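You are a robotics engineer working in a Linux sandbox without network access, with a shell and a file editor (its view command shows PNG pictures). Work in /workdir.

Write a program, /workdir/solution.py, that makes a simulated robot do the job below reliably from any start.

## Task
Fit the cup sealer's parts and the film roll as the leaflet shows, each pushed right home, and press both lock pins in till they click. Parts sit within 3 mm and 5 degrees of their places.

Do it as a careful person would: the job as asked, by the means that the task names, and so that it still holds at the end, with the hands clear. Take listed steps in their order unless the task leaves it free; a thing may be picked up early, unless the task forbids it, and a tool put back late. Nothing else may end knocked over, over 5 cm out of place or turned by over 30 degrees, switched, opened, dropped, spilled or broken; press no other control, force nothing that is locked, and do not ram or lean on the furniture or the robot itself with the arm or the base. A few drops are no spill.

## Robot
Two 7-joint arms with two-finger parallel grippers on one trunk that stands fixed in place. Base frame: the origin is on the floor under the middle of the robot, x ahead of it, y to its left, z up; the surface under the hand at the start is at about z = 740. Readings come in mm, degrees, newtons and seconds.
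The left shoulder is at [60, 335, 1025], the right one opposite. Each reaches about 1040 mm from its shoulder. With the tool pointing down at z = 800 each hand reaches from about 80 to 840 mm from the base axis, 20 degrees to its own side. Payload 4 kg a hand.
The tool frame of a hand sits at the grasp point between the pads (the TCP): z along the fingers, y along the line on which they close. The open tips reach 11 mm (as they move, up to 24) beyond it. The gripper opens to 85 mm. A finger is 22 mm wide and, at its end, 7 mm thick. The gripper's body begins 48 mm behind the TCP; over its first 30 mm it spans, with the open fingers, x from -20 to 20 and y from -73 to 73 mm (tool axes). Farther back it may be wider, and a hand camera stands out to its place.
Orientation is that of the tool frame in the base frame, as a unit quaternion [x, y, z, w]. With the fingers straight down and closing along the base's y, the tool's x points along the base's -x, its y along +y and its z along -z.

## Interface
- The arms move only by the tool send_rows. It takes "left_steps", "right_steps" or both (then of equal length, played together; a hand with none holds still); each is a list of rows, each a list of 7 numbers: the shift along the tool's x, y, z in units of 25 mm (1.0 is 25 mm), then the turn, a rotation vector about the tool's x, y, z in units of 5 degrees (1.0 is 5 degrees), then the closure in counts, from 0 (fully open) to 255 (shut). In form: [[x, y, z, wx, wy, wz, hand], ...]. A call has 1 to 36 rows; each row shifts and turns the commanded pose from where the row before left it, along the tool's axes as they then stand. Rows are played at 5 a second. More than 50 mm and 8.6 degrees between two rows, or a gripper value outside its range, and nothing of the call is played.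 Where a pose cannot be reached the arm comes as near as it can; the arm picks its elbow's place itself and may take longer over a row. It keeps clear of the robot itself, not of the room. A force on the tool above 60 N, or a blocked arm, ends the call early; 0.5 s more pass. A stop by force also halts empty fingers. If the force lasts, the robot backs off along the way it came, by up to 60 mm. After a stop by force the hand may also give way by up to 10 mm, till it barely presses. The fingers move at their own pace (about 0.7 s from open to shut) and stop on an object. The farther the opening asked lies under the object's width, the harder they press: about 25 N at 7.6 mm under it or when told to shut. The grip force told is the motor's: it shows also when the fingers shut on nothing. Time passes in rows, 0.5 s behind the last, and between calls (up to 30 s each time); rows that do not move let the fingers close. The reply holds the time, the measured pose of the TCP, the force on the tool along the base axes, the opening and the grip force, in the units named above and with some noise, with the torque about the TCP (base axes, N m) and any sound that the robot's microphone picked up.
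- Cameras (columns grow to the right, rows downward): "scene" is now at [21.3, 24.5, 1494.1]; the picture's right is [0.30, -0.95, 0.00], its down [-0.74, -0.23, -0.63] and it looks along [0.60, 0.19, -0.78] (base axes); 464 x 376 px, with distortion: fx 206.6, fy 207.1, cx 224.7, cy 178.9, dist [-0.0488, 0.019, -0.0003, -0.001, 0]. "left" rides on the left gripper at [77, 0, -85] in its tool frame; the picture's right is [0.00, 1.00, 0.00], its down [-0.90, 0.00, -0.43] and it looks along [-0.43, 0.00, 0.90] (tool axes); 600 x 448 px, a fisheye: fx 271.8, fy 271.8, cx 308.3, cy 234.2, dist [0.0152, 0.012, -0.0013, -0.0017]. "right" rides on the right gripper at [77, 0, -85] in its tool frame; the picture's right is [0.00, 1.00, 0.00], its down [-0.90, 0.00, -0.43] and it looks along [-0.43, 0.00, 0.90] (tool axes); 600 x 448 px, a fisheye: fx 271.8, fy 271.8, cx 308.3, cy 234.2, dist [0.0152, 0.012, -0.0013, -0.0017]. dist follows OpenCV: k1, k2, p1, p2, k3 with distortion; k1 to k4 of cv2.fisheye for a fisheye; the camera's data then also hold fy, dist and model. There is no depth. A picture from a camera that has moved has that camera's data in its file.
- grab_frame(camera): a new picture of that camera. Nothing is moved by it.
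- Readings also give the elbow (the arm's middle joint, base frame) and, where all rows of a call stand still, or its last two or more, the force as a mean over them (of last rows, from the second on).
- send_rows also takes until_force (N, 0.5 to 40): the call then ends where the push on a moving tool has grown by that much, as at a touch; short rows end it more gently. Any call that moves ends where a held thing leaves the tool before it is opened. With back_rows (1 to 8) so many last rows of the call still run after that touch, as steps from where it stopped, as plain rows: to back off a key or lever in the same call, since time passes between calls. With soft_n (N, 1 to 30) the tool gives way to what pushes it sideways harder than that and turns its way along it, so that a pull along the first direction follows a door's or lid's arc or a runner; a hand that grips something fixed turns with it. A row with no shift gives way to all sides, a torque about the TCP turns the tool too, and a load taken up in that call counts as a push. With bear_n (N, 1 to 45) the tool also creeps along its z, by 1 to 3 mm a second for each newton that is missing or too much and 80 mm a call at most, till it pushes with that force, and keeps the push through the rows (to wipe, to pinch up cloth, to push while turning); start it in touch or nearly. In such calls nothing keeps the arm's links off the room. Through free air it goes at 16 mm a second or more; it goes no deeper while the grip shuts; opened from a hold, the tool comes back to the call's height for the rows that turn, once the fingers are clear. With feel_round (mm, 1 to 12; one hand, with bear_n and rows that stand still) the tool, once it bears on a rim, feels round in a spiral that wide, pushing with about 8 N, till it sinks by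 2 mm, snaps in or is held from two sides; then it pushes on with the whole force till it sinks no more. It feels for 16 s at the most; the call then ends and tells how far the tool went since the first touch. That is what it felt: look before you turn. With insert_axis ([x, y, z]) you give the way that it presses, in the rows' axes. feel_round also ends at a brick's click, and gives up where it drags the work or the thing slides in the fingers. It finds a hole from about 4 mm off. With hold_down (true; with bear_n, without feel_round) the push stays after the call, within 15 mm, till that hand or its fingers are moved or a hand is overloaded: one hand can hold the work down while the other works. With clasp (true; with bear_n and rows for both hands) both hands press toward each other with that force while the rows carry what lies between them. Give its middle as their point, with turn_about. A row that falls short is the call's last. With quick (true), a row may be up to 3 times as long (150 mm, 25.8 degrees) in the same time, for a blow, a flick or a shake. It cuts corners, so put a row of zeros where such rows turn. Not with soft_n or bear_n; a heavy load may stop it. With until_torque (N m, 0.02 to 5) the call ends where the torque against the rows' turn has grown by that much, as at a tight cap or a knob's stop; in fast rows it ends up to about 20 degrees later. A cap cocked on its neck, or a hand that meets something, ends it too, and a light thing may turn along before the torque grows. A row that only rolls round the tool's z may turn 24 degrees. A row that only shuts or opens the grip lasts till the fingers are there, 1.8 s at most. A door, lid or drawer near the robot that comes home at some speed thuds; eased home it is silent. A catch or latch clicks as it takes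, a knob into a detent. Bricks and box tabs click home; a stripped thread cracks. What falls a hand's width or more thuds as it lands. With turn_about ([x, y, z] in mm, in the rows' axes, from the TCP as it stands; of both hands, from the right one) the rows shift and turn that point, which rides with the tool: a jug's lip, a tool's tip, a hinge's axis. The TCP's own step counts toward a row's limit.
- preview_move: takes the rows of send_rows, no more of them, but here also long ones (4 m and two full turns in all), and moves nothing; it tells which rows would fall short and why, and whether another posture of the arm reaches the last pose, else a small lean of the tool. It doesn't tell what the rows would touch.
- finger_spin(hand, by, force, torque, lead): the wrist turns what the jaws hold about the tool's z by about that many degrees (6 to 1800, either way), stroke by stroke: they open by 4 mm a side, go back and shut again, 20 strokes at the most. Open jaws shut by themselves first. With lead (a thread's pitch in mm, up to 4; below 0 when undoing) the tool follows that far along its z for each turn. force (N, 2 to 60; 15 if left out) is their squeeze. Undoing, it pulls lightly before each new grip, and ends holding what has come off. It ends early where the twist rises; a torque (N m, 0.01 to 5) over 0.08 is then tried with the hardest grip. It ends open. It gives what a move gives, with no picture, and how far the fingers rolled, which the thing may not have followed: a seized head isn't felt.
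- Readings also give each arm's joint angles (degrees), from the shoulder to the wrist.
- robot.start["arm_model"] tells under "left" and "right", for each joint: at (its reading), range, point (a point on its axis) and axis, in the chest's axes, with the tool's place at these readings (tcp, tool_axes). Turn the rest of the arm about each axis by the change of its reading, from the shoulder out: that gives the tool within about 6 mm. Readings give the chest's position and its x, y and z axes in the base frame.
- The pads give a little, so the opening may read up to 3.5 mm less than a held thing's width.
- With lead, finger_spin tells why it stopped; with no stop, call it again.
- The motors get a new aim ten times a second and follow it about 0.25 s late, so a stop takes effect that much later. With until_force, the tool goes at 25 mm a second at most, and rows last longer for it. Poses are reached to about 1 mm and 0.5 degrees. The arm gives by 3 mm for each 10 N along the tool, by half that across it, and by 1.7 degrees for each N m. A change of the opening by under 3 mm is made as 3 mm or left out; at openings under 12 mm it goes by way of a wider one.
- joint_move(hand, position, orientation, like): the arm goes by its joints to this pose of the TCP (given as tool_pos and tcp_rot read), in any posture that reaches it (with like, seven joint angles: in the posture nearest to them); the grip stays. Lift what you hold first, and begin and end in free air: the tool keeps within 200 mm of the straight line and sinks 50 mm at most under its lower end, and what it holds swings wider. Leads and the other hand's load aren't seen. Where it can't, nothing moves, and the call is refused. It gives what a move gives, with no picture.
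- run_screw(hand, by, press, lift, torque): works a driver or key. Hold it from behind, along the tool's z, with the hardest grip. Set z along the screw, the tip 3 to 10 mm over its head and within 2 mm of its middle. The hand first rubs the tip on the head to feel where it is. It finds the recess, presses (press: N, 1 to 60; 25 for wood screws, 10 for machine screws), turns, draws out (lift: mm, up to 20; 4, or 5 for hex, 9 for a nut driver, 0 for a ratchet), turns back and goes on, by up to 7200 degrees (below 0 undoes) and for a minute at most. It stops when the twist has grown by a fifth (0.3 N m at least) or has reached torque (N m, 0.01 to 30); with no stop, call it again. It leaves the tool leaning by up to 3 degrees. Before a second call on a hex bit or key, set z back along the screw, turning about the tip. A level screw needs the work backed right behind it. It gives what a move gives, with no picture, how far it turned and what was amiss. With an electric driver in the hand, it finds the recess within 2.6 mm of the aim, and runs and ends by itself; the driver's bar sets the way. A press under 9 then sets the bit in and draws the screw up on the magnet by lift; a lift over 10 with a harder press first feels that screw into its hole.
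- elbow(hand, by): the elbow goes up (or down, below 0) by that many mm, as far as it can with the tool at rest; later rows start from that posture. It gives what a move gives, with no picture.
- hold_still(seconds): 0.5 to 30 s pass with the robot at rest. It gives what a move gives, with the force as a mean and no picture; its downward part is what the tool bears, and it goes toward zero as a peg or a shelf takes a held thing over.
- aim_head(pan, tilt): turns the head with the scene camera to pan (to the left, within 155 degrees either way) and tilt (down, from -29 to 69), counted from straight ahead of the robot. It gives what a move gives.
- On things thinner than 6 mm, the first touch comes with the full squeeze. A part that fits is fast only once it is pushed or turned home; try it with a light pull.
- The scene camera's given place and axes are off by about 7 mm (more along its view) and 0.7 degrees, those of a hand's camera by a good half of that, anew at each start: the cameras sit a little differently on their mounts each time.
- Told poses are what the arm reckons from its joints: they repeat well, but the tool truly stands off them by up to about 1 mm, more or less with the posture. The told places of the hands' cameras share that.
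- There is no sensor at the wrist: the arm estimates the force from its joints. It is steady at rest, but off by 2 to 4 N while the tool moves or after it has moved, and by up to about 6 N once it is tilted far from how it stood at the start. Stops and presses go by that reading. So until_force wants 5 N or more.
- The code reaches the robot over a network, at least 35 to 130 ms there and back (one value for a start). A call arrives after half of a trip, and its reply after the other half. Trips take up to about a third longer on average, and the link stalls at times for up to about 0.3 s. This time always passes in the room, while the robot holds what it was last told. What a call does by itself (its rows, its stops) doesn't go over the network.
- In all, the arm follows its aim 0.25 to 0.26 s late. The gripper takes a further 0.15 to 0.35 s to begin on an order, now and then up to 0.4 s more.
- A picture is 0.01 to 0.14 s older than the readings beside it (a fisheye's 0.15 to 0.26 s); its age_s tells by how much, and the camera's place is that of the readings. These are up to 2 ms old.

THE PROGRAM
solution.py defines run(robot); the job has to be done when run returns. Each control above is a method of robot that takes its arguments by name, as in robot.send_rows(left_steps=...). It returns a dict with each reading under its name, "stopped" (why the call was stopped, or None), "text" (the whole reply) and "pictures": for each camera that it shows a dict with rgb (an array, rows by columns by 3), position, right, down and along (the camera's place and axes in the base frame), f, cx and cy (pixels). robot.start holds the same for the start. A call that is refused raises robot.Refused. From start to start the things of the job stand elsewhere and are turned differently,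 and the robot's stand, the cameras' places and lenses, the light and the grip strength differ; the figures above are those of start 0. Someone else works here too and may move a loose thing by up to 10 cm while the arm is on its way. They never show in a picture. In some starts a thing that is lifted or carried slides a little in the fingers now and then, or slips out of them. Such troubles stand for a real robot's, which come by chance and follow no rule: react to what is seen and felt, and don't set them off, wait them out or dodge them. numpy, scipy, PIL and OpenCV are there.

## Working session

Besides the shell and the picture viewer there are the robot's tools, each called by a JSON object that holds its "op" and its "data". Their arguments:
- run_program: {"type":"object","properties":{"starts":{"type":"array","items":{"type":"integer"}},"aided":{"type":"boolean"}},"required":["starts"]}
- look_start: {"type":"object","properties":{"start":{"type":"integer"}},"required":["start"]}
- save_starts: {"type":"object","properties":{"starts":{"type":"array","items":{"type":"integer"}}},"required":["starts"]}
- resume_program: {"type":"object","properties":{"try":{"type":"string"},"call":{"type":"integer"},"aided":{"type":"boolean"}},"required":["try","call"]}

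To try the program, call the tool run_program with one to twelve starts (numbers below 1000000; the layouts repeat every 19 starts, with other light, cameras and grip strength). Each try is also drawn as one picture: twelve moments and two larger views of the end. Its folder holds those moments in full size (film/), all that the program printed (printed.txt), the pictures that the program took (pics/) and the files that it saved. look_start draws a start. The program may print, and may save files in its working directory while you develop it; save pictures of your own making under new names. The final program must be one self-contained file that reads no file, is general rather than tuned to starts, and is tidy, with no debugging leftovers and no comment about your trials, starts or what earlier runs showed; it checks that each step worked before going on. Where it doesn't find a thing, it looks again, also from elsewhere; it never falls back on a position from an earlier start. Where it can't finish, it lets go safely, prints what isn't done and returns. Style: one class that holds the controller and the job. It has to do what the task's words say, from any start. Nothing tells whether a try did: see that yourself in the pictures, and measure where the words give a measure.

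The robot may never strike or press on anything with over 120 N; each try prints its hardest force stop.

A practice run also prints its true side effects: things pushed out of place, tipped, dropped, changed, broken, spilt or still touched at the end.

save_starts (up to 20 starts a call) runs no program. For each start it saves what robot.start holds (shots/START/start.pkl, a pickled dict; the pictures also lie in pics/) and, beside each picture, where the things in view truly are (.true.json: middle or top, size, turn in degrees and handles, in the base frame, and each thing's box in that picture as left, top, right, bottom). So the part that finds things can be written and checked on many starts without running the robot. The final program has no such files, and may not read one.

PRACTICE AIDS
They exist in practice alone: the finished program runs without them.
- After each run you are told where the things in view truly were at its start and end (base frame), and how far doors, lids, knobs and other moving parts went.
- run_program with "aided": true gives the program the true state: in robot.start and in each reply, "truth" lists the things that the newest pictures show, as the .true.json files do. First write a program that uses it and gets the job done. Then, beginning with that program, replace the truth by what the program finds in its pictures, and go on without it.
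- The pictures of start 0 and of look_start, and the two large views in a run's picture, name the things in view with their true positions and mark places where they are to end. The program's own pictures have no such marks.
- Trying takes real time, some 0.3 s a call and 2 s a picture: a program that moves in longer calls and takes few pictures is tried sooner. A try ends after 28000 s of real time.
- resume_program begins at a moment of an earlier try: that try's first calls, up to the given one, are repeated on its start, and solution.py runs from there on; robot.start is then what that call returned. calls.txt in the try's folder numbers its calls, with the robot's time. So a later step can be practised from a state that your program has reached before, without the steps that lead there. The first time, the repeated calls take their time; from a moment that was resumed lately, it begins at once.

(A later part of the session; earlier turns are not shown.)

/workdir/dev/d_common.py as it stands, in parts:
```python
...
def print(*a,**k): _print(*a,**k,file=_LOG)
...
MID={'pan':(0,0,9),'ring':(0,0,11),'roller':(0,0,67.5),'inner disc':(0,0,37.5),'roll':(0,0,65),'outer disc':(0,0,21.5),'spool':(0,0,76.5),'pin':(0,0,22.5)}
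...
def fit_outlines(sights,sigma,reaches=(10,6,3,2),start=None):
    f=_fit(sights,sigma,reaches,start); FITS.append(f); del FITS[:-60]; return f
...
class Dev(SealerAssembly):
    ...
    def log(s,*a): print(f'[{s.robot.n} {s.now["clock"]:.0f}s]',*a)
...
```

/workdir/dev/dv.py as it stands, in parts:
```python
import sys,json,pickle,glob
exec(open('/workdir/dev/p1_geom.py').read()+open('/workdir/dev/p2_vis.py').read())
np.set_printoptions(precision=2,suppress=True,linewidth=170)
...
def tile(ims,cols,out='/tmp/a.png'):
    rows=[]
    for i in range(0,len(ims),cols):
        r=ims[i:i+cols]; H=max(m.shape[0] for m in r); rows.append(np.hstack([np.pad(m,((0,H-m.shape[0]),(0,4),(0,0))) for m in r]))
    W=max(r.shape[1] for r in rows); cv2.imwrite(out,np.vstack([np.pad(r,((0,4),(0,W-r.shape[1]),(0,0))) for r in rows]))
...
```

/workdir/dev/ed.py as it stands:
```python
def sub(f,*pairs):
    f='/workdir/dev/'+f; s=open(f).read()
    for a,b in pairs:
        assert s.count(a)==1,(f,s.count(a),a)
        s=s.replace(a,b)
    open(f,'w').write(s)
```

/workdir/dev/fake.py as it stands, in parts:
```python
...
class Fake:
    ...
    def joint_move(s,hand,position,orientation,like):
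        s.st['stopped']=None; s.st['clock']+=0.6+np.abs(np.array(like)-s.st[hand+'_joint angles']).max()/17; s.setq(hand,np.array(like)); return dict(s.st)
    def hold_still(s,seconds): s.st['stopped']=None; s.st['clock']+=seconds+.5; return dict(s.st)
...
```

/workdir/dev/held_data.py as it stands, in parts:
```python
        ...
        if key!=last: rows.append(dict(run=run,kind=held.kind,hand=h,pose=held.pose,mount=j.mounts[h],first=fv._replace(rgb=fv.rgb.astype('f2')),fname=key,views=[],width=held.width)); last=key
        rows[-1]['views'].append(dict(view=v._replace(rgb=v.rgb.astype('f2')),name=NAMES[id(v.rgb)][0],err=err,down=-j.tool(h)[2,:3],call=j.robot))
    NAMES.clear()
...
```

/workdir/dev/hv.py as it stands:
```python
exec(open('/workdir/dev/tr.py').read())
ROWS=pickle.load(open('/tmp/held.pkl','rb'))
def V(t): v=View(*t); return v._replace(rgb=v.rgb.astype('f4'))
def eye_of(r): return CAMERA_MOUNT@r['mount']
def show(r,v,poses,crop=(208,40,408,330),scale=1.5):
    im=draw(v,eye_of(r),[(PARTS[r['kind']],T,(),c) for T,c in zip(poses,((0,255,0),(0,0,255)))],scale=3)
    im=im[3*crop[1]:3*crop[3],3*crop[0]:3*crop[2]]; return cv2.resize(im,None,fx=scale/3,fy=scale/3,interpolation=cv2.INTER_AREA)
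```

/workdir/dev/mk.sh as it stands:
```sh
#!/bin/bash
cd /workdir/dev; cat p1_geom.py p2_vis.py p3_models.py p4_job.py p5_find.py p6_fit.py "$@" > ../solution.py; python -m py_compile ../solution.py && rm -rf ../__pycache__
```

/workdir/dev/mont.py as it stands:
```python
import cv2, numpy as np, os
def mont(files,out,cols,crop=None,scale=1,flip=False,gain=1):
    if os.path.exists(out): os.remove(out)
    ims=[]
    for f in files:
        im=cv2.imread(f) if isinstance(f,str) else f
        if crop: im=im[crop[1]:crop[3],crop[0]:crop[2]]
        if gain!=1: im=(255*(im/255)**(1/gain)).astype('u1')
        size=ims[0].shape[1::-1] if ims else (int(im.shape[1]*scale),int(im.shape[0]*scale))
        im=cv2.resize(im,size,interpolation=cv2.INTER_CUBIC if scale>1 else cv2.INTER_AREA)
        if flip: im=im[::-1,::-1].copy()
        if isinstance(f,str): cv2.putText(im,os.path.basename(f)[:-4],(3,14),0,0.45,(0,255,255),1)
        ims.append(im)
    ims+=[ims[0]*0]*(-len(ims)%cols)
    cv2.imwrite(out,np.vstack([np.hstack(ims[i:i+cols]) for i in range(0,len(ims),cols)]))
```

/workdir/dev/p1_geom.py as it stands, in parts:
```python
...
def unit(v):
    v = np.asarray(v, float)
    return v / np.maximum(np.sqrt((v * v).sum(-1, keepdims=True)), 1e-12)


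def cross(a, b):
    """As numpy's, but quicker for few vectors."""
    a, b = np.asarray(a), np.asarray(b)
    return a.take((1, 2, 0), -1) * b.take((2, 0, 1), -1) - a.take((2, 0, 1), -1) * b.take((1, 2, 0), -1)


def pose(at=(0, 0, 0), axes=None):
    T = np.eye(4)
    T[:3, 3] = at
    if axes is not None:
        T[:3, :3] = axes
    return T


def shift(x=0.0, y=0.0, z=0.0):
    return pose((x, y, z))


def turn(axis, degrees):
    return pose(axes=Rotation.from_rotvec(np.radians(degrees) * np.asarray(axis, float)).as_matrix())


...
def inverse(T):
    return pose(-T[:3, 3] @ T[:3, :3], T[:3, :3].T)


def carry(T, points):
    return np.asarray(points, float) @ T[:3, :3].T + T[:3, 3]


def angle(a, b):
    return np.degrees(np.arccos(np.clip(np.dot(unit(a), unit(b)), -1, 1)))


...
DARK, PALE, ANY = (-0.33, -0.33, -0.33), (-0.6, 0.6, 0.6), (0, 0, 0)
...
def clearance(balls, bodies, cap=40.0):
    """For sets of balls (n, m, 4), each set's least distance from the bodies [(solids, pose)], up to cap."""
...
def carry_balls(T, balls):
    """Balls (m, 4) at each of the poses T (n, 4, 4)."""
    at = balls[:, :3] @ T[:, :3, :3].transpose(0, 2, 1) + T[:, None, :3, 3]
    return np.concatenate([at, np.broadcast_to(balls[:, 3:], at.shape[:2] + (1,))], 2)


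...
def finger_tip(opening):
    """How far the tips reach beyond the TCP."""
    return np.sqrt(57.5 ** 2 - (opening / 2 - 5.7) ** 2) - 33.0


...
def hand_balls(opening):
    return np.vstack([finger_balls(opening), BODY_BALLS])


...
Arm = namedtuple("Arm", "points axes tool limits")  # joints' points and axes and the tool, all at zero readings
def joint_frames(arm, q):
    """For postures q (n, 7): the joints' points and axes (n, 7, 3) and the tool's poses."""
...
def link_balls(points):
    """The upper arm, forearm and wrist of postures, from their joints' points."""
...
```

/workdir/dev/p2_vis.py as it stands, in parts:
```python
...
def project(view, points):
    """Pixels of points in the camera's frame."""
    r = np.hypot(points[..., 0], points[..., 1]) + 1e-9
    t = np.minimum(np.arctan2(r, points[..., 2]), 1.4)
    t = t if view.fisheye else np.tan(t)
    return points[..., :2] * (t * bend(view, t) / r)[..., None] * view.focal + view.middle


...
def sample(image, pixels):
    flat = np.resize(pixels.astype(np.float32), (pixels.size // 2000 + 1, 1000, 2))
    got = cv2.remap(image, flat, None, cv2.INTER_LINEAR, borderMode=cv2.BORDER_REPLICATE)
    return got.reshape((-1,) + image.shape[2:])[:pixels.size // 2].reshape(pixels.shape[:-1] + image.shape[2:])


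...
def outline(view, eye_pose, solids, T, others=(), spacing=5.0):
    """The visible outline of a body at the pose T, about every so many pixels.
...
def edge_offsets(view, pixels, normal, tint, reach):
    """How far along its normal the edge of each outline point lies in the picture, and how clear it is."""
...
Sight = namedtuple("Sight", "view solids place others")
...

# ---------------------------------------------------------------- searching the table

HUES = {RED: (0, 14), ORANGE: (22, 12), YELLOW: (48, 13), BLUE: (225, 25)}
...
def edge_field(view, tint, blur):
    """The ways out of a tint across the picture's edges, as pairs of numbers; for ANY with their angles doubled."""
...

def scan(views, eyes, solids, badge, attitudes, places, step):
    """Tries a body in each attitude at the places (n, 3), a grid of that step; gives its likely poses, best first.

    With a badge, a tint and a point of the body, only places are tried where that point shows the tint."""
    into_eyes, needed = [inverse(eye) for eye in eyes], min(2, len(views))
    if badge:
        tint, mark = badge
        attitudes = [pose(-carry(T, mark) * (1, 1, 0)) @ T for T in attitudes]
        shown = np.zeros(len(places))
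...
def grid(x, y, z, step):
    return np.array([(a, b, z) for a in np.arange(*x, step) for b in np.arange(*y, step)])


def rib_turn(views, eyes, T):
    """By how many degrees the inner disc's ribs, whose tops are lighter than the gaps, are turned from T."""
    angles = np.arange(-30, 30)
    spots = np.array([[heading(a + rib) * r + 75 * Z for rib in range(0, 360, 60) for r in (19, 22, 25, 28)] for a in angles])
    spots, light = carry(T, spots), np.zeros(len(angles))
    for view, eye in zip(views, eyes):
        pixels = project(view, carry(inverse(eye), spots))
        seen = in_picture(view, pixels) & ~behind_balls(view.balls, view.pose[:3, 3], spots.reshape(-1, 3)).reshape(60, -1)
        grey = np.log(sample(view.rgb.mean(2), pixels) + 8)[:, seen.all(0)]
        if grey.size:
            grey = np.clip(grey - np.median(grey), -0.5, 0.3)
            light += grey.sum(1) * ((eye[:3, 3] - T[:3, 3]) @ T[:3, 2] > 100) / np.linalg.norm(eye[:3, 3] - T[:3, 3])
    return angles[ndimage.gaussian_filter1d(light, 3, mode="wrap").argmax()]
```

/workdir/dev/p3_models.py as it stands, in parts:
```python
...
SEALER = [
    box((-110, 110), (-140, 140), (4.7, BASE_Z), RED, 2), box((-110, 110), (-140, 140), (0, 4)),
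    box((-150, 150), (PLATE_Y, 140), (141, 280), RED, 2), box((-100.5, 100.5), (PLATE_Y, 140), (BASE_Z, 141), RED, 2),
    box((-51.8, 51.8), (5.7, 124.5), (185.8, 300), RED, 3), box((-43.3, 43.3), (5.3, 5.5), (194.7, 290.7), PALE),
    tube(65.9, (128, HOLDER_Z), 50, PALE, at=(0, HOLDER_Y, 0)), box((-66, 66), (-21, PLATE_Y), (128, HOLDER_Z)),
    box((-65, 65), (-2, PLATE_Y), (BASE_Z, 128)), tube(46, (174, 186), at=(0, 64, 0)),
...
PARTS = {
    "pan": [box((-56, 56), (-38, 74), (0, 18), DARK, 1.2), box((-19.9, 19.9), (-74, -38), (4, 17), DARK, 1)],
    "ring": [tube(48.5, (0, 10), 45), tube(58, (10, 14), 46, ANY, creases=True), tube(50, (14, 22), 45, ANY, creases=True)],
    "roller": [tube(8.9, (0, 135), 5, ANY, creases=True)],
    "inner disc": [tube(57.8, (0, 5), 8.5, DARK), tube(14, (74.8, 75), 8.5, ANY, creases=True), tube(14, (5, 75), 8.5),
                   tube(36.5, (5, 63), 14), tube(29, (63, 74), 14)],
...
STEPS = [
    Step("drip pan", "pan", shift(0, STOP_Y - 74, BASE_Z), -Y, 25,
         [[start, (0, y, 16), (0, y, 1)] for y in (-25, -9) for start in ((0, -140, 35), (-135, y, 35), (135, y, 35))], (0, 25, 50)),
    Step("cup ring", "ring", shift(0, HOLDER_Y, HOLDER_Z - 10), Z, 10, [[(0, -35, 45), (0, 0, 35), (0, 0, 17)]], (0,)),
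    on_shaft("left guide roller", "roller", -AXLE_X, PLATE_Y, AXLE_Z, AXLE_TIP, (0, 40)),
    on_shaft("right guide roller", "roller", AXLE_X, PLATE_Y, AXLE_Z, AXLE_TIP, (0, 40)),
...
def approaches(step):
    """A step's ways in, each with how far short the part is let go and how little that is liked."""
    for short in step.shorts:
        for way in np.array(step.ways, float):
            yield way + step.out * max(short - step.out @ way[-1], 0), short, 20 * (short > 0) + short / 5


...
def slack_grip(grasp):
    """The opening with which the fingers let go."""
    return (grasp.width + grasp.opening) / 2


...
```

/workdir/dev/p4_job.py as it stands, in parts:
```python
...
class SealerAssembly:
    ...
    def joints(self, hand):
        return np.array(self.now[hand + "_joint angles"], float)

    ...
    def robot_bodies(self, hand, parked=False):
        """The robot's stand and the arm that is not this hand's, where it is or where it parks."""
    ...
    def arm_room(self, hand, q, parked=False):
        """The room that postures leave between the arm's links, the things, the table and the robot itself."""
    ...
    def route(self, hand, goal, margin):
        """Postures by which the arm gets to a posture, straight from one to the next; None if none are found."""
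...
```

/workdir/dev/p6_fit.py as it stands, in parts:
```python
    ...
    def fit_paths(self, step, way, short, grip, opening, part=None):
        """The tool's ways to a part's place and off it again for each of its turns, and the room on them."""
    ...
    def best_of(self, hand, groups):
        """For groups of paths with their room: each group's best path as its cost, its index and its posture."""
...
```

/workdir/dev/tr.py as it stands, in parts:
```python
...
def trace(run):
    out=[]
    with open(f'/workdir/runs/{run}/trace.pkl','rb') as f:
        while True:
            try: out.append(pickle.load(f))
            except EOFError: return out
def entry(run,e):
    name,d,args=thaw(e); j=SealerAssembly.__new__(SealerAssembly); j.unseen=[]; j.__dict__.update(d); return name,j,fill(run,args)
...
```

```bash
cd /workdir/dev; cat > /tmp/v.py <<'E'
exec(open('/workdir/dev/hv.py').read())
ims=[]
for k in (0,1):
  for i in (11,86,105,2,121,56):
    r=ROWS[i]; v=V([r['first'],r['views'][1]['view']][k]); ims.append(show(r,v,[r['pose']] if k==0 else [],(258,215,358,365),2.2))
mont(ims,'/tmp/a.png',6)
print([(r['kind'],round(angle(r['pose'][:3,2],-Z)),'up' if inverse(r['pose'])[2,0]>0 else 'dn') for r in (ROWS[i] for i in (11,86,105,2,121,56))])
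import collections
print(collections.Counter((r['kind'],round(angle(r['pose'][:3,2],-Z)),'up' if inverse(r['pose'])[2,0]>0 else 'dn') for r in ROWS if r['kind'] in('roller','pin','roll','inner disc')))
E
python3 /tmp/v.py
```

```text
[('roller', 30, 'dn'), ('roller', 30, 'dn'), ('roller', 40, 'dn'), ('roller', 20, 'dn'), ('pin', 30, 'dn'), ('pin', 30, 'up')]
Counter({('roller', 30, 'dn'): 17, ('inner disc', 45, 'dn'): 10, ('roller', 40, 'dn'): 9, ('roller', 20, 'dn'): 7, ('roll', 35, 'dn'): 7, ('roll', 35, 'up'): 6, ('pin', 15, 'dn'): 4, ('pin', 30, 'dn'): 3, ('inner disc', 45, 'up'): 3, ('pin', 30, 'up'): 2, ('pin', 15, 'up'): 2, ('roller', 30, 'up'): 1, ('roller', 20, 'up'): 1, ('roller', 65, 'dn'): 1, ('pin', 45, 'dn'): 1})
```

View /tmp/a.png

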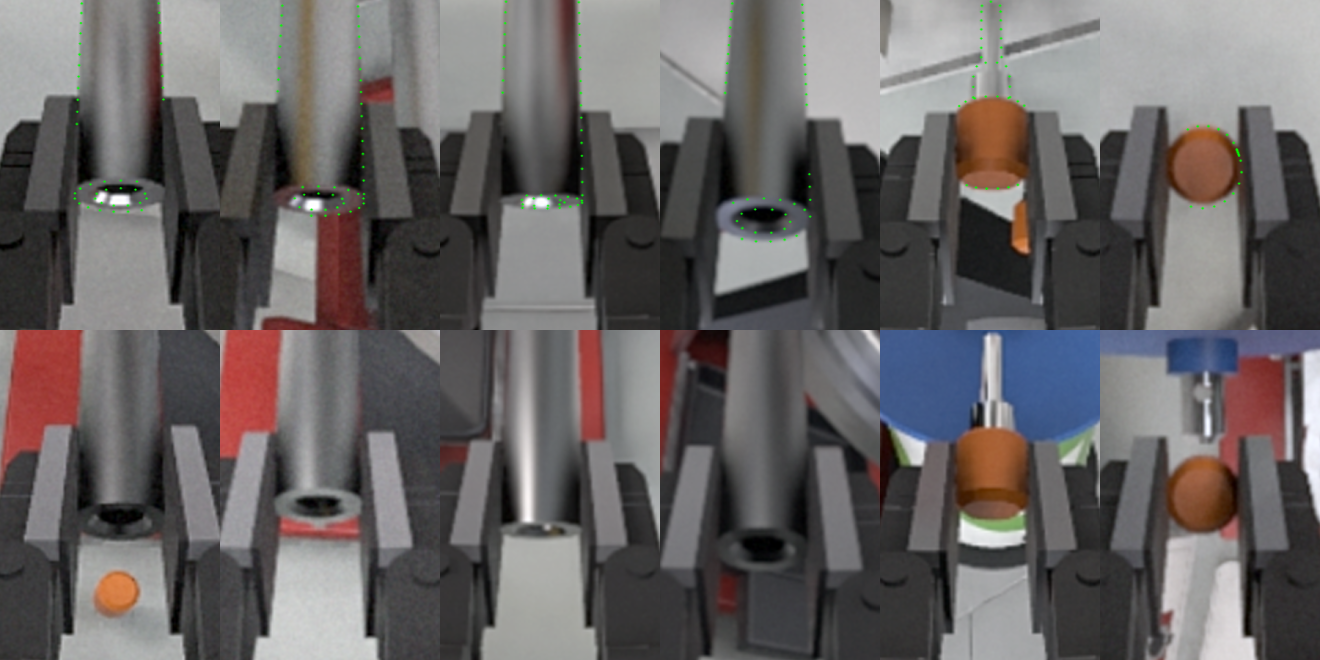

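```bash
cd /workdir/dev; cat > held1.py <<'E'
def slid(hold, T, x):
    """A held body's pose after a slide x in the frame of the hold: along its x and z, round its y and its x."""
    return hold @ shift(x[0], 0, x[1]) @ turn(Y, x[2]) @ turn(X, x[3]) @ inverse(hold) @ T


def telling_outline(view, eye, solids, hold, T):
    """A held body's outline, with each point's weight in telling a slide along the hold's z and one round its y."""
    points, pixels, normal, tint, _ = outline(view, eye, solids, T, (), 3.0)
    moved = [project(view, carry(inverse(eye) @ slid(hold, T, x), points)) - pixels for x in np.eye(4)[1:3]]
    weight = (np.array(moved) * normal).sum(2) ** 2
    return points, pixels, normal, tint, weight / (weight.sum(1, keepdims=True) + 1.0)


def steadiness(views, eye, solids, hold, T):
    _, pixels, normal, tint, weight = telling_outline(views[-1], eye, solids, hold, T)
    edges = [edge_offsets(view, pixels, normal, tint, 2) for view in views]
    return weight @ np.min([clear * np.exp(-(offset / 1.2) ** 4) for offset, clear in edges], 0)


def fit_held(views, eye, solids, hold, T, sigma, reaches):
    return fit_outlines([Sight(v, solids, lambda x: (eye, slid(hold, T, x)), ()) for v in views], sigma, reaches).x


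def unlikeliness(x):
    return 0.04 * np.abs(x[..., 0]) + np.maximum(0.004 * x[..., 1], -0.06 * x[..., 1]) + 0.003 * np.abs(x[..., 2])


def slide_guesses(views, eye, solids, hold, T):
    fields = [{tint: edge_field(v, tint, 1.5) for tint in {s.tint for s in solids if s.tint} | {ANY}} for v in views]
    offsets = grid((-3, 3.1), (0, 25), 0, 1.0)
    found = []
    for middle in range(-45, 46, 9):
        points, _, normal, tints, weight = telling_outline(views[-1], eye, solids, hold, slid(hold, T, (0, 0, middle, 0)))
        if weight.sum() < 1: continue
        few = np.searchsorted(np.cumsum(weight.sum(0)) / weight.sum(), (np.arange(40) + 0.5) / 40)
        for tilt in middle + np.arange(-4, 4.5, 0.75):
            spots = carry(inverse(eye) @ slid(hold, T, (0, 0, tilt, 0)), points[few])
            pixels, total = project(views[-1], spots + (offsets[:, (0, 2, 1)] @ hold[:3, :3].T @ eye[:3, :3])[:, None]), 0
            for tint in fields[0]:
                own = (tints[few] == tint).all(1)
                way = (normal[few][own] @ (1, 1j)) ** (1 if any(tint) else 2)
                way = np.column_stack([way.real, way.imag])
                total += np.min([(sample(field[tint], pixels[:, own]) * way).sum(2) for field in fields], 0).sum(1) / 40
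            x = np.insert(offsets + tilt * Z, 3, 0, 1)
            total -= unlikeliness(x)
            found += [(total[i], x[i]) for i in np.argsort(-total)[:2]]
    kept = []
    for _, x in sorted(found, key=lambda e: -e[0]):
        if len(kept) < 5 and all(np.abs(x - other).max() > 2 for other in kept): kept.append(x)
    return kept


def candidates(views, eye, solids, hold, T):
    out = []; sag = 0.01 + 0.03 * abs(T[1, 3])
    for k, x in enumerate([np.zeros(4)] + slide_guesses(views, eye, solids, hold, T)):
        x = x + fit_held(views, eye, solids, hold, slid(hold, T, x), (0.7, 1, 0.7, sag) if k else (0.15, 0.15, 0.1, 0.05), (3, 2) if k else (2,))
        out.append((steadiness(views, eye, solids, hold, slid(hold, T, x)), x))
    return out

SPAN = {'pan': (2.5, 17), 'ring': (15, 22), 'roller': (113, 135), 'inner disc': (46, 70), 'roll': (100, 130), 'outer disc': (32, 43), 'spool': (100, 135), 'pin': (30, 45)}
def hold_of(r):
    pad = np.array([(x, 0, finger_tip(r['width']) - d) for x in np.linspace(-11, 11, 12) for d in np.linspace(0, 37, 20)])
    z = carry(inverse(r['pose']), pad)[:, 2]; lo, hi = SPAN[r['kind']]
    down = -r['pose'][:3, 2]; down = unit(down * (1, 0, 1))
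    return pose(pad[(z <= hi)].mean(0), np.column_stack([cross(Y, down), Y, down]))
E
cat > /tmp/h2.py <<'E'
exec(open('/workdir/dev/hv.py').read()); exec(open('/workdir/dev/held1.py').read())
out={}
for i,r in enumerate(ROWS):
    if i%2!=int(sys.argv[1]): continue
    eye=eye_of(r); sol=PARTS[r['kind']]; H=hold_of(r); T=slid(H,r['pose'],fit_held([V(r['first'])],eye,sol,H,r['pose'],(1,1,.3,.1),(4,3,2)))
    for k,v in enumerate(r['views']):
        if r['kind']=='pan' and k==len(r['views'])-1: continue
        t=time.time(); out[i,k]=(T,H,steadiness([V(r['first'])],eye,sol,H,T),candidates([V(v['view'])],eye,sol,H,T),time.time()-t)
pickle.dump(out,open(f'/tmp/h2_{sys.argv[1]}.pkl','wb'))
E
python3 /tmp/h2.py 0 & python3 /tmp/h2.py 1; wait
cat > /tmp/h3.py <<'E'
exec(open('/workdir/dev/hv.py').read()); exec(open('/workdir/dev/held1.py').read())
np.set_printoptions(precision=1)
O={}
for n in '01': O.update(pickle.load(open(f'/tmp/h2_{n}.pkl','rb')))
print('time',np.mean([o[4] for o in O.values()]),len(O))
TIP={'pan':(0,74,0)}
for (i,k),(T,H,s1,C,_) in sorted(O.items(),key=lambda a:(ROWS[a[0][0]]['kind'],a[0])):
    r=ROWS[i]; e=r['views'][k]['err']; kind=r['kind']
    sc=[c[0].mean()-(n>0)*(0.08+unlikeliness(c[1])) for n,c in enumerate(C)]; b=int(np.argmax(sc)); x=C[b][1]; S=slid(H,T,x); d=carry(S,MID[kind])-carry(T,MID[kind])
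    tip=np.linalg.norm(carry(S,TIP.get(kind,(0,0,0)))-carry(T,TIP.get(kind,(0,0,0))))
    truly=np.hypot(e[0],e[2])>2.8 or abs(e[3])>2.2
    wrong=np.hypot(*(d-e[:3])[::2])>2.2
    if (truly or tip>2) and (wrong or len(sys.argv)>1): print(f"{i}.{k} {kind[:6]} true({e[0]:.0f},{e[2]:.0f},{e[3]:.0f}) est({d[0]:.0f},{d[2]:.0f}) x{x} stay {C[0][0].mean():.2f} best {C[b][0].mean():.2f}")
E
python3 /tmp/h3.py
```

```text
time 0.5091395733868265 382
80.1 inner  true(43,3,38) est(21,13) x[-0.  16.7 13.2  0. ] stay 0.05 best 0.26
80.2 inner  true(44,3,40) est(-0,-0) x[ 0. -0. -0. -0.] stay 0.07 best 0.07
33.1 pan true(0,3,3) est(-2,8) x[ 1.2  6.5 -1.9  0. ] stay 0.07 best 0.77
46.0 pan true(2,-2,-0) est(0,-0) x[ 0.  0. -0.  0.] stay 0.78 best 0.78
57.2 pan true(-1,1,-0) est(-0,5) x[ 1.1  4.5 -0.   0. ] stay 0.40 best 0.88
65.1 pan true(-0,2,2) est(-3,7) x[-0.3  7.5  0.1 -0. ] stay 0.08 best 0.51
83.1 pan true(-3,4,4) est(-2,9) x[ 1.1  5.1 -3.9  0. ] stay 0.15 best 0.79
94.2 pan true(0,-1,-0) est(0,4) x[ 1.3  3.2 -0.4 -0. ] stay 0.56 best 0.84
94.3 pan true(-0,1,2) est(-1,3) x[-0.  -0.8 -3.7 -0. ] stay 0.12 best 0.68
106.2 pan true(1,-1,1) est(-1,4) x[ 0.4  3.9  0.1 -0. ] stay 0.29 best 0.81
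8.0 pin true(-1,-0,1) est(-9,1) x[  0.3   1.9 -36.2  -0. ] stay 0.14 best 0.54
8.1 pin true(0,0,1) est(-9,2) x[  0.2   2.5 -36.9  -0. ] stay 0.26 best 0.48
8.2 pin true(-0,0,1) est(-9,2) x[  0.2   2.5 -37.   -0. ] stay 0.19 best 0.50
17.1 pin true(-1,-0,1) est(-9,0) x[ -0.1   0.7 -33.2  -0. ] stay 0.30 best 0.55
17.2 pin true(-1,0,1) est(-8,1) x[  0.3   1.7 -34.   -0. ] stay 0.27 best 0.52
17.3 pin true(-2,0,-0) est(-6,1) x[  0.1   1.1 -25.7  -0. ] stay 0.30 best 0.77
45.0 pin true(-1,-0,-0) est(-9,0) x[ -0.2   0.6 -32.5  -0. ] stay 0.29 best 0.59
45.1 pin true(-1,0,1) est(-7,1) x[ -0.    1.  -25.9   0. ] stay 0.23 best 0.70
75.0 pin true(0,0,1) est(-9,2) x[  0.3   2.8 -38.4   0. ] stay 0.26 best 0.53
75.2 pin true(-0,1,1) est(1,9) x[-0.1  8.8 -4.  -0. ] stay 0.14 best 0.43
121.0 pin true(1,-3,-1) est(-0,-0) x[-0. -0. -0.  0.] stay 0.57 best 0.57
121.1 pin true(1,-3,1) est(-0,0) x[-0.  -0.1 -1.7  0. ] stay 0.44 best 0.55
121.2 pin true(1,-3,1) est(-0,-0) x[-0.  -0.1 -0.3  0. ] stay 0.43 best 0.53
121.3 pin true(1,-4,1) est(-0,-0) x[-0. -0. -0. -0.] stay 0.62 best 0.62
121.4 pin true(-1,-6,-0) est(4,1) x[-0.  3. 11. -0.] stay 0.14 best 0.48
121.5 pin true(-1,-6,1) est(2,2) x[ 0.   3.4  2.7 -0. ] stay 0.29 best 0.44
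121.6 pin true(-1,-6,1) est(3,2) x[ 0.1  3.1  6.5 -0. ] stay 0.17 best 0.41
123.1 pin true(-0,-3,-0) est(-0,-0) x[-0. -0. -0. -0.] stay 0.24 best 0.24
123.2 pin true(0,-3,1) est(-0,-0) x[-0. -0.  0. -0.] stay 0.21 best 0.21
123.3 pin true(0,-3,-0) est(6,-3) x[ 0.1  2.2 25.3  0. ] stay 0.16 best 0.35
103.2 ring true(-1,4,2) est(-0,2) x[-0.3  1.8 -1.  -0.1] stay 0.27 best 0.45
103.3 ring true(-1,4,2) est(-0,2) x[-0.2  1.6 -0.8 -0. ] stay 0.32 best 0.47
82.0 roll true(-1,12,5) est(3,9) x[ 1.  10.  -3.7  1. ] stay 0.06 best 0.45
82.1 roll true(-8,22,-9) est(-1,16) x[ -0.   13.4 -10.9   0.2] stay 0.15 best 0.47
82.2 roll true(-7,19,-6) est(1,14) x[ 0.  13.5 -8.   0.7] stay 0.14 best 0.35
35.0 roller true(8,2,-7) est(5,7) x[ 0.   4.   7.2 -0. ] stay 0.17 best 0.57
86.1 roller true(2,5,-1) est(-0,0) x[-0. -0. -0. -0.] stay 0.70 best 0.70
```

```bash
cd /workdir/dev; cat > /tmp/r1.py <<'E'
exec(open('/workdir/dev/tr.py').read())
for run in ('012_start19','012_start32','012_start35','012_start23','012_start36','012_start20'):
    L=open(f'/workdir/runs/{run}/log.txt').read().split('\n'); T=trace(run); seen=0
    for n,l in enumerate(L):
        if 'REFUSED' in l and 'held' in L[n-1] and seen<2:
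            call=int(L[n-1][1:].split()[0]); e=[e for e in T if e[0]=='track_held' and e[1]['robot']==call][0]
            _,j,(h,v)=entry(run,e); held=j.held[h]; step=[s for s in STEPS if s.name not in j.fitted][0]; seen+=1
            way,short,_=next(approaches(step)); cost,i,q=j.best_of(h,[j.fit_paths(step,way,short,inverse(held.pose),slack_grip(held.grasp))])[0]
            if not np.isfinite(cost): continue
            W=j.route(h,q,20); a=j.joints(h); print(run,call,step.name,h,'from',a.round(),'legs',len(W))
            for g in W:
                Q=np.linspace(a,g,int(np.abs(g-a).max()/60)+2); a=g
                for p,r in zip(Q,Q[1:]):
                    qq=np.linspace(p,r,21); P,_,TT=joint_frames(j.arms[h],qq); z=TT[:,2,3]
                    other=j.robot_bodies(h); lb=np.concatenate([link_balls(P)[:,3:],carry_balls(TT,hand_balls(17))],1)
                    print('   ',r.round(),'sink %.0f'%(min(z[0],z[-1])-z.min()),'room %.0f'%j.arm_room(h,qq).min(),'body %.0f other %.0f'%(clearance(lb,other[:1],300).min(),clearance(lb,other[1:],300).min()),'elbow',P[-1,3].round(),'tcp',TT[-1,:3,3].round())
E
python3 /tmp/r1.py; grep -A12 "REFUSED" ../runs/012_start19/log.txt | head -9 | cut -c1-100; sed -n '/^19[0-9] /,/^215 /p' ../runs/012_start19/calls.txt | head -0
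```

```text
012_start19 248 left guide roller left from [-108.  -51. -128.   56.  -22.   76.  126.] legs 3
    [ -86.   -2. -105.   59.  -18.   71.  122.] sink 0 room 40 body 93 other 267 elbow [  45.  310. 1445.] tcp [ 481.   51. 1410.]
    [-64.  47. -83.  63. -15.  67. 117.] sink 0 room 40 body 110 other 300 elbow [ 183.  605. 1319.] tcp [ 628.  336. 1300.]
    [-66.  48. -72.  65.  -6.  79. 119.] sink 0 room 40 body 110 other 300 elbow [ 174.  617. 1311.] tcp [ 585.  421. 1152.]
    [-52.  71. -43.  75. -25.  81.  84.] sink 0 room 40 body 110 other 300 elbow [ 299.  647. 1164.] tcp [539. 334. 900.]
012_start19 297 left guide roller left from [-101.  -51. -126.   61.  -12.   68.  120.] legs 2
    [-85. -12. -95.  57.   2.  87. 103.] sink 0 room 40 body 66 other 228 elbow [  39.  237. 1435.] tcp [ 482.  181. 1351.]
    [-66.  29. -69.  63.  -8.  86.  90.] sink 0 room 40 body 114 other 300 elbow [ 131.  513. 1397.] tcp [ 535.  377. 1236.]
    [-48.  69. -43.  70. -18.  86.  78.] sink 0 room 40 body 110 other 300 elbow [ 319.  625. 1177.] tcp [540. 334. 901.]
012_start32 251 right guide roller left from [ 73.  43.  28.  66.   6.  58. 123.] legs 1
    [ 74.  46.  10.  80. -32.   7. 102.] sink 4 room 40 body 112 other 110 elbow [ 147.   41. 1318.] tcp [ 357. -403.  934.]
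    [ 76.  49.  -8.  94. -71. -44.  80.] sink 0 room 40 body 82 other 78 elbow [ 144.   26. 1304.] tcp [ 357. -329.  902.]
    [  77.   51.  -26.  108. -109.  -94.   59.] sink 28 room 40 body 58 other 77 elbow [ 140.   13. 1289.] tcp [301. -20. 901.]
012_start32 300 right guide roller left from [ 77.  41.  24.  75.  25.  48. 106.] legs 1
    [ 81.  41.  16.  86. -25.   9.  93.] sink 15 room 40 body 87 other 83 elbow [ 108.   59. 1343.] tcp [ 327. -371.  950.]
    [ 86.  41.   8.  97. -74. -31.  81.] sink 0 room 40 body 64 other 59 elbow [  87.   57. 1344.] tcp [ 345. -326.  962.]
    [  90.   40.    0.  108. -124.  -71.   68.] sink 0 room 38 body 48 other 79 elbow [  65.   57. 1345.] tcp [302. -21. 904.]
   REFUSED joint_move it found no way there; nothing moved
   REFUSED joint_move it found no way there; nothing moved
   REFUSED joint_move it found no way there; nothing moved
   REFUSED joint_move it found no way there; nothing moved
   REFUSED joint_move it found no way there; nothing moved
   REFUSED joint_move it found no way there; nothing moved
left guide roller: the left hand finds no way to the place of the left guide roller
   REFUSED joint_move it found no way there; nothing moved
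   REFUSED joint_move it found no way there; nothing moved
```

```bash
cd /workdir/runs; sed -n '244,262p' 012_start19/calls.txt | tr '\n' ';'; echo; sed -n '247,268p' 012_start32/calls.txt | tr '\n' ';'; echo; grep -B2 -A8 -m1 REFUSED 012_start32/log.txt | cut -c1-90; grep -c REFUSED 012_*/log.txt | tr '\n' ' '; grep -h "slid film" 01[12]*/log.txt | cut -d' ' -f5- | tr '\n' ';'
```

```text
244 503.1 s grab_frame;245 505.0 s send_rows;246 506.4 s send_rows;247 507.7 s hold_still;248 507.9 s grab_frame;249 511.7 s joint_move;250 522.5 s joint_move;251 525.4 s send_rows;252 526.3 s send_rows;253 527.1 s send_rows;254 527.9 s send_rows;255 534.0 s send_rows;256 535.0 s send_rows;257 536.4 s send_rows;258 538.5 s send_rows;259 541.9 s send_rows;260 543.3 s joint_move;261 544.4 s hold_still;262 544.6 s grab_frame;
247 425.9 s grab_frame;248 427.7 s send_rows;249 429.1 s send_rows;250 430.2 s hold_still;251 430.2 s grab_frame;252 434.2 s joint_move;253 439.6 s joint_move;254 442.4 s send_rows;255 443.1 s send_rows;256 443.9 s send_rows;257 444.7 s send_rows;258 450.6 s send_rows;259 451.7 s send_rows;260 453.1 s send_rows;261 455.1 s send_rows;262 457.9 s send_rows;263 459.6 s joint_move;264 460.6 s hold_still;265 460.7 s grab_frame;266 463.6 s send_rows;267 464.4 s send_rows;268 465.1 s send_rows;
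[245 425s]   grip left 17.8 25.5
[251 430s]   held  true-est [-0.7 -0.3  0.6] -0
   REFUSED joint_move it found no way there; nothing moved
   REFUSED joint_move it found no way there; nothing moved
   REFUSED joint_move it found no way there; nothing moved
   REFUSED joint_move it found no way there; nothing moved
   REFUSED joint_move it found no way there; nothing moved
   REFUSED joint_move it found no way there; nothing moved
right guide roller: the left hand finds no way to the place of the right guide roller
   REFUSED joint_move it found no way there; nothing moved
   REFUSED joint_move it found no way there; nothing moved
012_start19/log.txt:24 012_start20/log.txt:3 012_start21/log.txt:0 012_start23/log.txt:6 012_start25/log.txt:0 012_start27/log.txt:3 012_start29/log.txt:0 012_start30/log.txt:0 012_start32/log.txt:15 012_start33/log.txt:0 012_start35/log.txt:0 012_start36/log.txt:3 slid film roll short 25 left 26.9 felt False;slid film roll short 0 left 0.2 felt True;slid film roll short 25 left 26.4 felt False;slid film roll short 0 left 0.4 felt True;slid film roll short 25 left 26.0 felt False;slid film roll short 0 left 9.8 felt False;slid film roll short 0 left 9.3 felt False;slid film roll short 0 left 9.2 felt False;slid film roll short 0 left 10.3 felt False;slid film roll short 0 left 9.2 felt False;slid film roll short 0 left 9.7 felt False;slid film roll short 0 left 10.1 felt False;slid film roll short 0 left 10.1 felt False;slid film roll short 25 left 25.6 felt False;slid film roll short 0 left 1.9 felt True;slid film roll short 25 left 23.7 felt False;slid film roll short 0 left 0.6 felt True;slid film roll short 25 left 25.8 felt False;slid film roll short 0 left 1.3 felt True;slid film roll short 25 left 25.9 felt False;slid film roll short 0 left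 0.3 felt True;slid film roll short 25 left 24.4 felt False;slid film roll short 0 left -0.0 felt True;slid film roll short 25 left 27.0 felt False;slid film roll short 0 left -12.6 felt False;slid film roll short 25 left 23.8 felt False;slid film roll short 0 left -13.2 felt False;slid film roll short 25 left 25.9 felt False;slid film roll short 0 left 1.9 felt True;
```

```bash
cd /workdir/dev; cat > e4.py <<'E'


def run(robot):
    np.set_printoptions(precision=0, suppress=True, linewidth=200)
    import pickle
    now = robot.hold_still(seconds=0.5)
    arm = Arm(*pickle.load(open('/workdir/dev/arm_left.pkl', 'rb')))
    q0 = np.array(now["left_joint angles"]); print(q0, now["right_joint angles"])
    legs = [[-86, -2, -105, 59, -18, 71, 122], [-64, 47, -83, 63, -15, 67, 117]] if q0[0] < 0 else [[74, 46, 10, 80, -32, 7, 102], [76, 49, -8, 94, -71, -44, 80], [77, 51, -26, 108, -109, -94, 59]]
    def go(q, tag):
        T = joint_frames(arm, q)[2][0]
        try:
            r = robot.joint_move(hand="left", position=T[:3, 3].tolist(), like=list(map(float, q)), orientation=Rotation.from_matrix(T[:3, :3]).as_quat().tolist())
            print(tag, 'ok', np.abs(np.array(r["left_joint angles"]) - q).max(), end='; '); return True
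        except robot.Refused as e:
            print(tag, 'REF', str(e)[:25], end='; '); return False
    for goal in np.array(legs, float):
        for k in range(1, 7):
            go(q0 + (goal - q0) * k / 6, k)
        q0 = goal; print()
E
cat > /tmp/a.py <<'E'
exec(open('/workdir/dev/tr.py').read())
for run in ('012_start19','012_start32'):
    n,j,a=entry(run,trace(run)[3]); print(j.arms['left'].points[1],j.now['chest position'] if 'chest position' in j.now else '')
pickle.dump(tuple(j.arms['left']),open('/workdir/dev/arm_left.pkl','wb'))
import pprint; print(j.arms['left'])
E
python3 /tmp/a.py | head -3; python3 - <<'E'
import pickle
a=pickle.load(open('/workdir/dev/arm_left.pkl','rb'))
s=open('/workdir/dev/e4.py').read().replace("Arm(*pickle.load(open('/workdir/dev/arm_left.pkl', 'rb')))","Arm(*map(np.array,"+repr([x.tolist() for x in a])+"))")
open('/workdir/solution.py','w').write(open('/workdir/dev/p1_geom.py').read()+s)
E
```

```text
[  60.   335.4 1024.8] [0.0, 0.1, 1024.8]
[  59.6  335.4 1024.8] [-0.2, -0.0, 1024.8]
Arm(points=array([[  59.7,  330. ,  896.4],
```

{"op": "resume_program", "data": {"try": "012_start19", "call": 248, "aided": true}}

```text
start 19: the program ran to its end; ended at 523 s after 13 calls; force stops 0; side effects: cs roller0 is still touched; picture: runs/014_start19/film.png
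truly, at the start (base frame, mm): cup sealer middle [523.0, 112.0, 938.0], turned 176.0 degrees; drip pan middle [348.0, -143.0, 755.0], turned -90.0 degrees; cup ring middle [411.0, -263.0, 757.0], turned -90.0 degrees; guide roller middle [516.0, -120.0, 813.0], turned -90.0 degrees; guide roller middle [516.0, -185.0, 813.0], turned -90.0 degrees; inner reel disc middle [501.0, 480.0, 783.0], turned -90.0 degrees; sealing film roll middle [416.0, 360.0, 811.0], turned -90.0 degrees; outer reel disc middle [327.0, 512.0, 767.0], turned -165.0 degrees; take-up spool middle [622.0, -218.0, 816.0], turned -135.0 degrees; lock pin middle [268.0, 407.0, 768.0], turned -75.0 degrees; lock pin middle [272.0, 257.0, 762.0], turned -148.0 degrees
truly, at the end (base frame, mm): cup sealer middle [489.0, 126.0, 938.0], turned -170.0 degrees; drip pan middle [474.0, 216.0, 765.0], turned -170.0 degrees; cup ring middle [476.0, 197.0, 879.0], turned -40.0 degrees; guide roller middle [646.0, 269.0, 1287.0], turned 0.0 degrees; guide roller middle [516.0, -185.0, 813.0], turned -90.0 degrees; inner reel disc middle [501.0, 480.0, 783.0], turned -90.0 degrees; sealing film roll middle [416.0, 360.0, 811.0], turned -90.0 degrees; outer reel disc middle [327.0, 512.0, 767.0], turned -165.0 degrees; take-up spool middle [622.0, -218.0, 816.0], turned -135.0 degrees; lock pin middle [268.0, 407.0, 768.0], turned -75.0 degrees; lock pin middle [272.0, 257.0, 762.0], turned -148.0 degrees
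[-108.  -51. -128.   56.  -22.   76.  126.] [82.6, -13.6, 106.4, 69.4, 13.6, 106.3, 117.9]
1 ok 0.5499999999999972; 2 ok 0.1333333333333364; 3 ok 0.15000000000000568; 4 ok 2.5; 5 ok 2.299999999999997; 6 ok 1.5999999999999943; 
1 ok 4.800000000000001; 2 ok 2.5999999999999996; 3 ok 1.5; 4 ok 0.9666666666666686; 5 ok 0.2666666666666657; 6 ok 0.4000000000000057;
```

{"op": "resume_program", "data": {"try": "012_start32", "call": 251, "aided": true}}

```text
start 32: the program ran to its end; ended at 453 s after 19 calls; force stops 0; side effects: cs roller0 is still touched; picture: runs/015_start32/film.png
truly, at the start (base frame, mm): cup sealer middle [501.0, 54.0, 938.0], turned -93.0 degrees; drip pan middle [348.0, -193.0, 755.0], turned -90.0 degrees; cup ring middle [411.0, -313.0, 757.0], turned -90.0 degrees; guide roller middle [516.0, -170.0, 813.0], turned -90.0 degrees; guide roller middle [516.0, -235.0, 813.0], turned -90.0 degrees; inner reel disc middle [501.0, 430.0, 783.0], turned -90.0 degrees; sealing film roll middle [416.0, 310.0, 811.0], turned -90.0 degrees; outer reel disc middle [350.0, 449.0, 767.0], turned 92.0 degrees; take-up spool middle [521.0, -325.0, 822.0], turned -90.0 degrees; lock pin middle [300.0, 348.0, 768.0], turned 12.0 degrees; lock pin middle [310.0, 68.0, 762.0], turned -30.0 degrees; right sealer tray middle [416.0, -255.0, 758.0], turned -90.0 degrees
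truly, at the end (base frame, mm): cup sealer middle [501.0, 54.0, 938.0], turned -93.0 degrees; drip pan middle [412.0, 59.0, 765.0], turned -93.0 degrees; cup ring middle [429.0, 59.0, 879.0], turned -49.0 degrees; guide roller middle [372.0, -24.0, 899.0], turned 87.0 degrees; guide roller middle [563.0, 132.0, 895.0], turned 87.0 degrees; inner reel disc middle [501.0, 430.0, 783.0], turned -90.0 degrees; sealing film roll middle [416.0, 310.0, 811.0], turned -90.0 degrees; outer reel disc middle [350.0, 449.0, 767.0], turned 92.0 degrees; take-up spool middle [521.0, -325.0, 822.0], turned -90.0 degrees; lock pin middle [300.0, 348.0, 768.0], turned 12.0 degrees; lock pin middle [310.0, 68.0, 762.0], turned -30.0 degrees; right sealer tray middle [416.0, -255.0, 758.0], turned -90.0 degrees; left sealer tray middle [416.0, 375.0, 751.0], turned -90.0 degrees
[ 73.  43.  28.  66.   6.  58. 123.] [-37.9, 7.0, 3.1, 67.9, -0.3, 105.1, -138.9]
1 ok 3.1999999999999993; 2 ok 2.299999999999999; 3 ok 0.8000000000000007; 4 ok 1.9999999999999964; 5 ok 3.6000000000000014; 6 ok 4.899999999999999; 
1 ok 6.600000000000001; 2 ok 4.166666666666671; 3 ok 3.299999999999997; 4 ok 1.9; 5 ok 1.5; 6 ok 0.9000000000000057; 
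1 ok 1.0; 2 ok 1.0; 3 ok 0.6999999999999993; 4 ok 0.9333333333333371; 5 ok 0.8999999999999986; 6 ok 1.1000000000000014;
```

```bash
cd /workdir/dev
cat > /tmp/e.py <<'E'
from ed import sub
sub('p2_vis.py',
('''# ---------------------------------------------------------------- searching the table
''','''# ---------------------------------------------------------------- searching the table
'''),
('''            light += grey.sum(1) * ((eye[:3, 3] - T[:3, 3]) @ T[:3, 2] > 100) / np.linalg.norm(eye[:3, 3] - T[:3, 3])
    return angles[ndimage.gaussian_filter1d(light, 3, mode="wrap").argmax()]
''','''            light += grey.sum(1) * ((eye[:3, 3] - T[:3, 3]) @ T[:3, 2] > 100) / np.linalg.norm(eye[:3, 3] - T[:3, 3])
    return angles[ndimage.gaussian_filter1d(light, 3, mode="wrap").argmax()] if light.any() else 0


# ---------------------------------------------------------------- a part between the fingers

# In the tool's frame: the camera, the part's solids and pose, the hold, and the bodies that may hide the part.
# The hold lies in the middle of the pads' touch; its z is the way that gravity pulled when the part was gripped.
Load = namedtuple("Load", "eye solids pose hold others")


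def slid(load, x):
    """The load after a slide along the hold's x and z and round its y and x."""
    slide = shift(x[0], 0, x[1]) @ turn(Y, x[2]) @ turn(X, x[3])
    return load._replace(pose=load.hold @ slide @ inverse(load.hold) @ load.pose)


def fit_load(views, load, sigma, reaches):
    sights = [Sight(view, load.solids, lambda x: (load.eye, slid(load, x).pose), load.others) for view in views]
    return fit_outlines(sights, sigma, reaches).x


def telling_outline(view, load):
    """A load's outline, with the weight that each point has in telling whether it has sunk or swung."""
    points, pixels, normal, tint, _ = outline(view, load.eye, load.solids, load.pose, load.others, 3.0)
    moved = [project(view, carry(inverse(load.eye) @ slid(load, x).pose, points)) - pixels for x in np.eye(4)[1:3]]
    weight = (np.array(moved) * normal).sum(2) ** 2
    return points, pixels, normal, tint, (weight / (weight.sum(1, keepdims=True) + 1)).mean(0)


def load_agreement(views, load):
    """The weighted share of a load's outline that lies on edges in all of the pictures."""
    _, pixels, normal, tint, weight = telling_outline(views[-1], load)
    edges = [edge_offsets(view, pixels, normal, tint, 2) for view in views]
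    return weight @ np.min([clear * np.exp(-(offset / 1.2) ** 4) for offset, clear in edges], 0)


def oddness(x):
    """How unlikely slides are: parts sink and swing, but hardly go sideways or up."""
    sideways, down, swing = np.abs(x[..., 0]), x[..., 1], np.abs(x[..., 2])
    return 0.04 * np.maximum(sideways - 0.25 * down, 0) + np.maximum(0.004 * down, -0.06 * down) + 0.003 * swing


def slide_guesses(views, load):
    """The slides that best lay a load's outline on the pictures' edges; one that is held far off its middle only swings."""
    fields = [{tint: edge_field(view, tint, 1.5) for tint in {s.tint for s in load.solids if s.tint} | {ANY}} for view in views]
    lever = carry(inverse(load.hold) @ load.pose, load.solids[0].middle)[0]
    slides = np.array([(side, 0, down) for down in range(25 if abs(lever) < 50 else 1) for side in range(-6, 7)
                       if abs(side) <= 1 + down / 4], float)
    offsets, found = slides @ load.hold[:3, :3].T @ load.eye[:3, :3], []
    for middle in range(-45, 46, 9):
        points, _, normal, tints, weight = telling_outline(views[-1], slid(load, (0, 0, middle, 0)))
        if weight.sum() < 0.5:
            continue
        few = np.searchsorted(np.cumsum(weight) / weight.sum(), (np.arange(40) + 0.5) / 40)
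        for swing in middle + np.arange(-4, 4.5, 0.75):
            spots = carry(inverse(load.eye) @ slid(load, (0, 0, swing, 0)).pose, points[few])
            pixels = project(views[-1], spots + offsets[:, None])
            x = np.column_stack([slides[:, ::2], np.tile((swing, 0), (len(slides), 1))])
            total = -oddness(x)
            for tint in fields[0]:
                own = (tints[few] == tint).all(1)
                total += np.min([along_field(field[tint], tint, pixels[:, own], normal[few][own]) for field in fields], 0).sum(1) / 40
            found += [(total[i], x[i]) for i in np.argsort(-total)[:2]]
    kept = []
    for _, x in sorted(found, key=lambda entry: -entry[0]):
        if len(kept) < 4 and all(np.abs(x - other).max() > 2 for other in kept):
            kept.append(x)
    return kept


def seek_slide(views, load):
    """The slide that the pictures show, all zeros for none, and how well the outline then agrees with them."""
    best = np.zeros(4)
    clear = score = load_agreement(views, slid(load, fit_load(views, load, (0.15, 0.15, 0.1, 0.05), (2,))))
    for x in slide_guesses(views, load) if clear < 0.85 else ():
        x = x + fit_load(views, slid(load, x), (0.7, 1, 0.7, 0.01 + 0.03 * abs(load.pose[1, 3])), (3, 2))
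        share = load_agreement(views, slid(load, x))
        if share - 0.1 - oddness(x) > score:
            best, clear, score = x, share, share - 0.1 - oddness(x)
    return best, clear
'''),
('''def scan(views, eyes,''','''def along_field(field, tint, pixels, normal):
    """How well the edges at pixels (n, m, 2) agree with the outward ways (m, 2) of an outline."""
    way = (normal @ (1, 1j)) ** (1 if any(tint) else 2)
    return (sample(field, pixels) * np.column_stack([way.real, way.imag])).sum(2)


def scan(views, eyes,'''),
('''                way = (normal[few][own] @ (1, 1j)) ** (1 if any(tint) else 2)
                total += (sample(image, pixels[:, own]) * np.column_stack([way.real, way.imag])).sum((1, 2)) / len(few)
''','''                total += along_field(image, tint, pixels[:, own], normal[few][own]).sum(1) / len(few)
'''))
E
python3 /tmp/e.py
cat > /tmp/h2.py <<'E'
exec(open('/workdir/dev/hv.py').read())
src=open('/workdir/dev/held1.py').read(); exec(src[src.index('SPAN ='):])
np.set_printoptions(precision=1)
TIP={'pan':(0,74,0)}; t0=time.time(); n=0; low=[]
for i,r in enumerate(ROWS):
    if i%2!=int(sys.argv[1]) or r['kind']=='pin': continue
    kind=r['kind']; L=Load(eye_of(r),PARTS[kind],r['pose'],hold_of(r),()); L=slid(L,fit_load([V(r['first'])],L,(.7,.7,.2,.1),(4,3,2)))
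    for k,v in enumerate(r['views']):
        view=V(v['view']); others=()
        if 'sealer' in v: others=[(SEALER,v['sealer'])]
        x,clear=seek_slide([view],L._replace(others=others)); S=slid(L,x).pose; T=L.pose; e=v['err']; n+=1
        d=carry(S,MID[kind])-carry(T,MID[kind]); tip=np.linalg.norm(carry(S,TIP.get(kind,(0,0,0)))-carry(T,TIP.get(kind,(0,0,0))))
        truly=np.hypot(e[0],e[2])>2.8 or abs(e[3])>2.2; wrong=np.hypot(*(d-e[:3])[::2])>2.2
        if ((truly or tip>2) and wrong) or clear<0.33: print(f"{i}.{k} {kind[:6]} true({e[0]:.0f},{e[2]:.0f},{e[3]:.0f}) est({d[0]:.0f},{d[2]:.0f}) x{x} {clear:.2f}")
print((time.time()-t0)/n)
E
sed -i "s/down=-j.tool(h)\[2,:3\],call=j.robot/down=-j.tool(h)[2,:3],call=j.robot,sealer=inverse(j.tool(h))@j.sealer/" held_data.py; python3 held_data.py >/dev/null; (python3 /tmp/h2.py 0 & python3 /tmp/h2.py 1; wait) | sort -k2,2
```

```text
Traceback (most recent call last):
  File "/tmp/e.py", line 1, in <module>
    from ed import sub
ModuleNotFoundError: No module named 'ed'
Traceback (most recent call last):
  File "/tmp/h2.py", line 7, in <module>
    kind=r['kind']; L=Load(eye_of(r),PARTS[kind],r['pose'],hold_of(r),()); L=slid(L,fit_load([V(r['first'])],L,(.7,.7,.2,.1),(4,3,2)))
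                      ^^^^
NameError: name 'Load' is not defined
Traceback (most recent call last):
  File "/tmp/h2.py", line 7, in <module>
    kind=r['kind']; L=Load(eye_of(r),PARTS[kind],r['pose'],hold_of(r),()); L=slid(L,fit_load([V(r['first'])],L,(.7,.7,.2,.1),(4,3,2)))
                      ^^^^
NameError: name 'Load' is not defined
```

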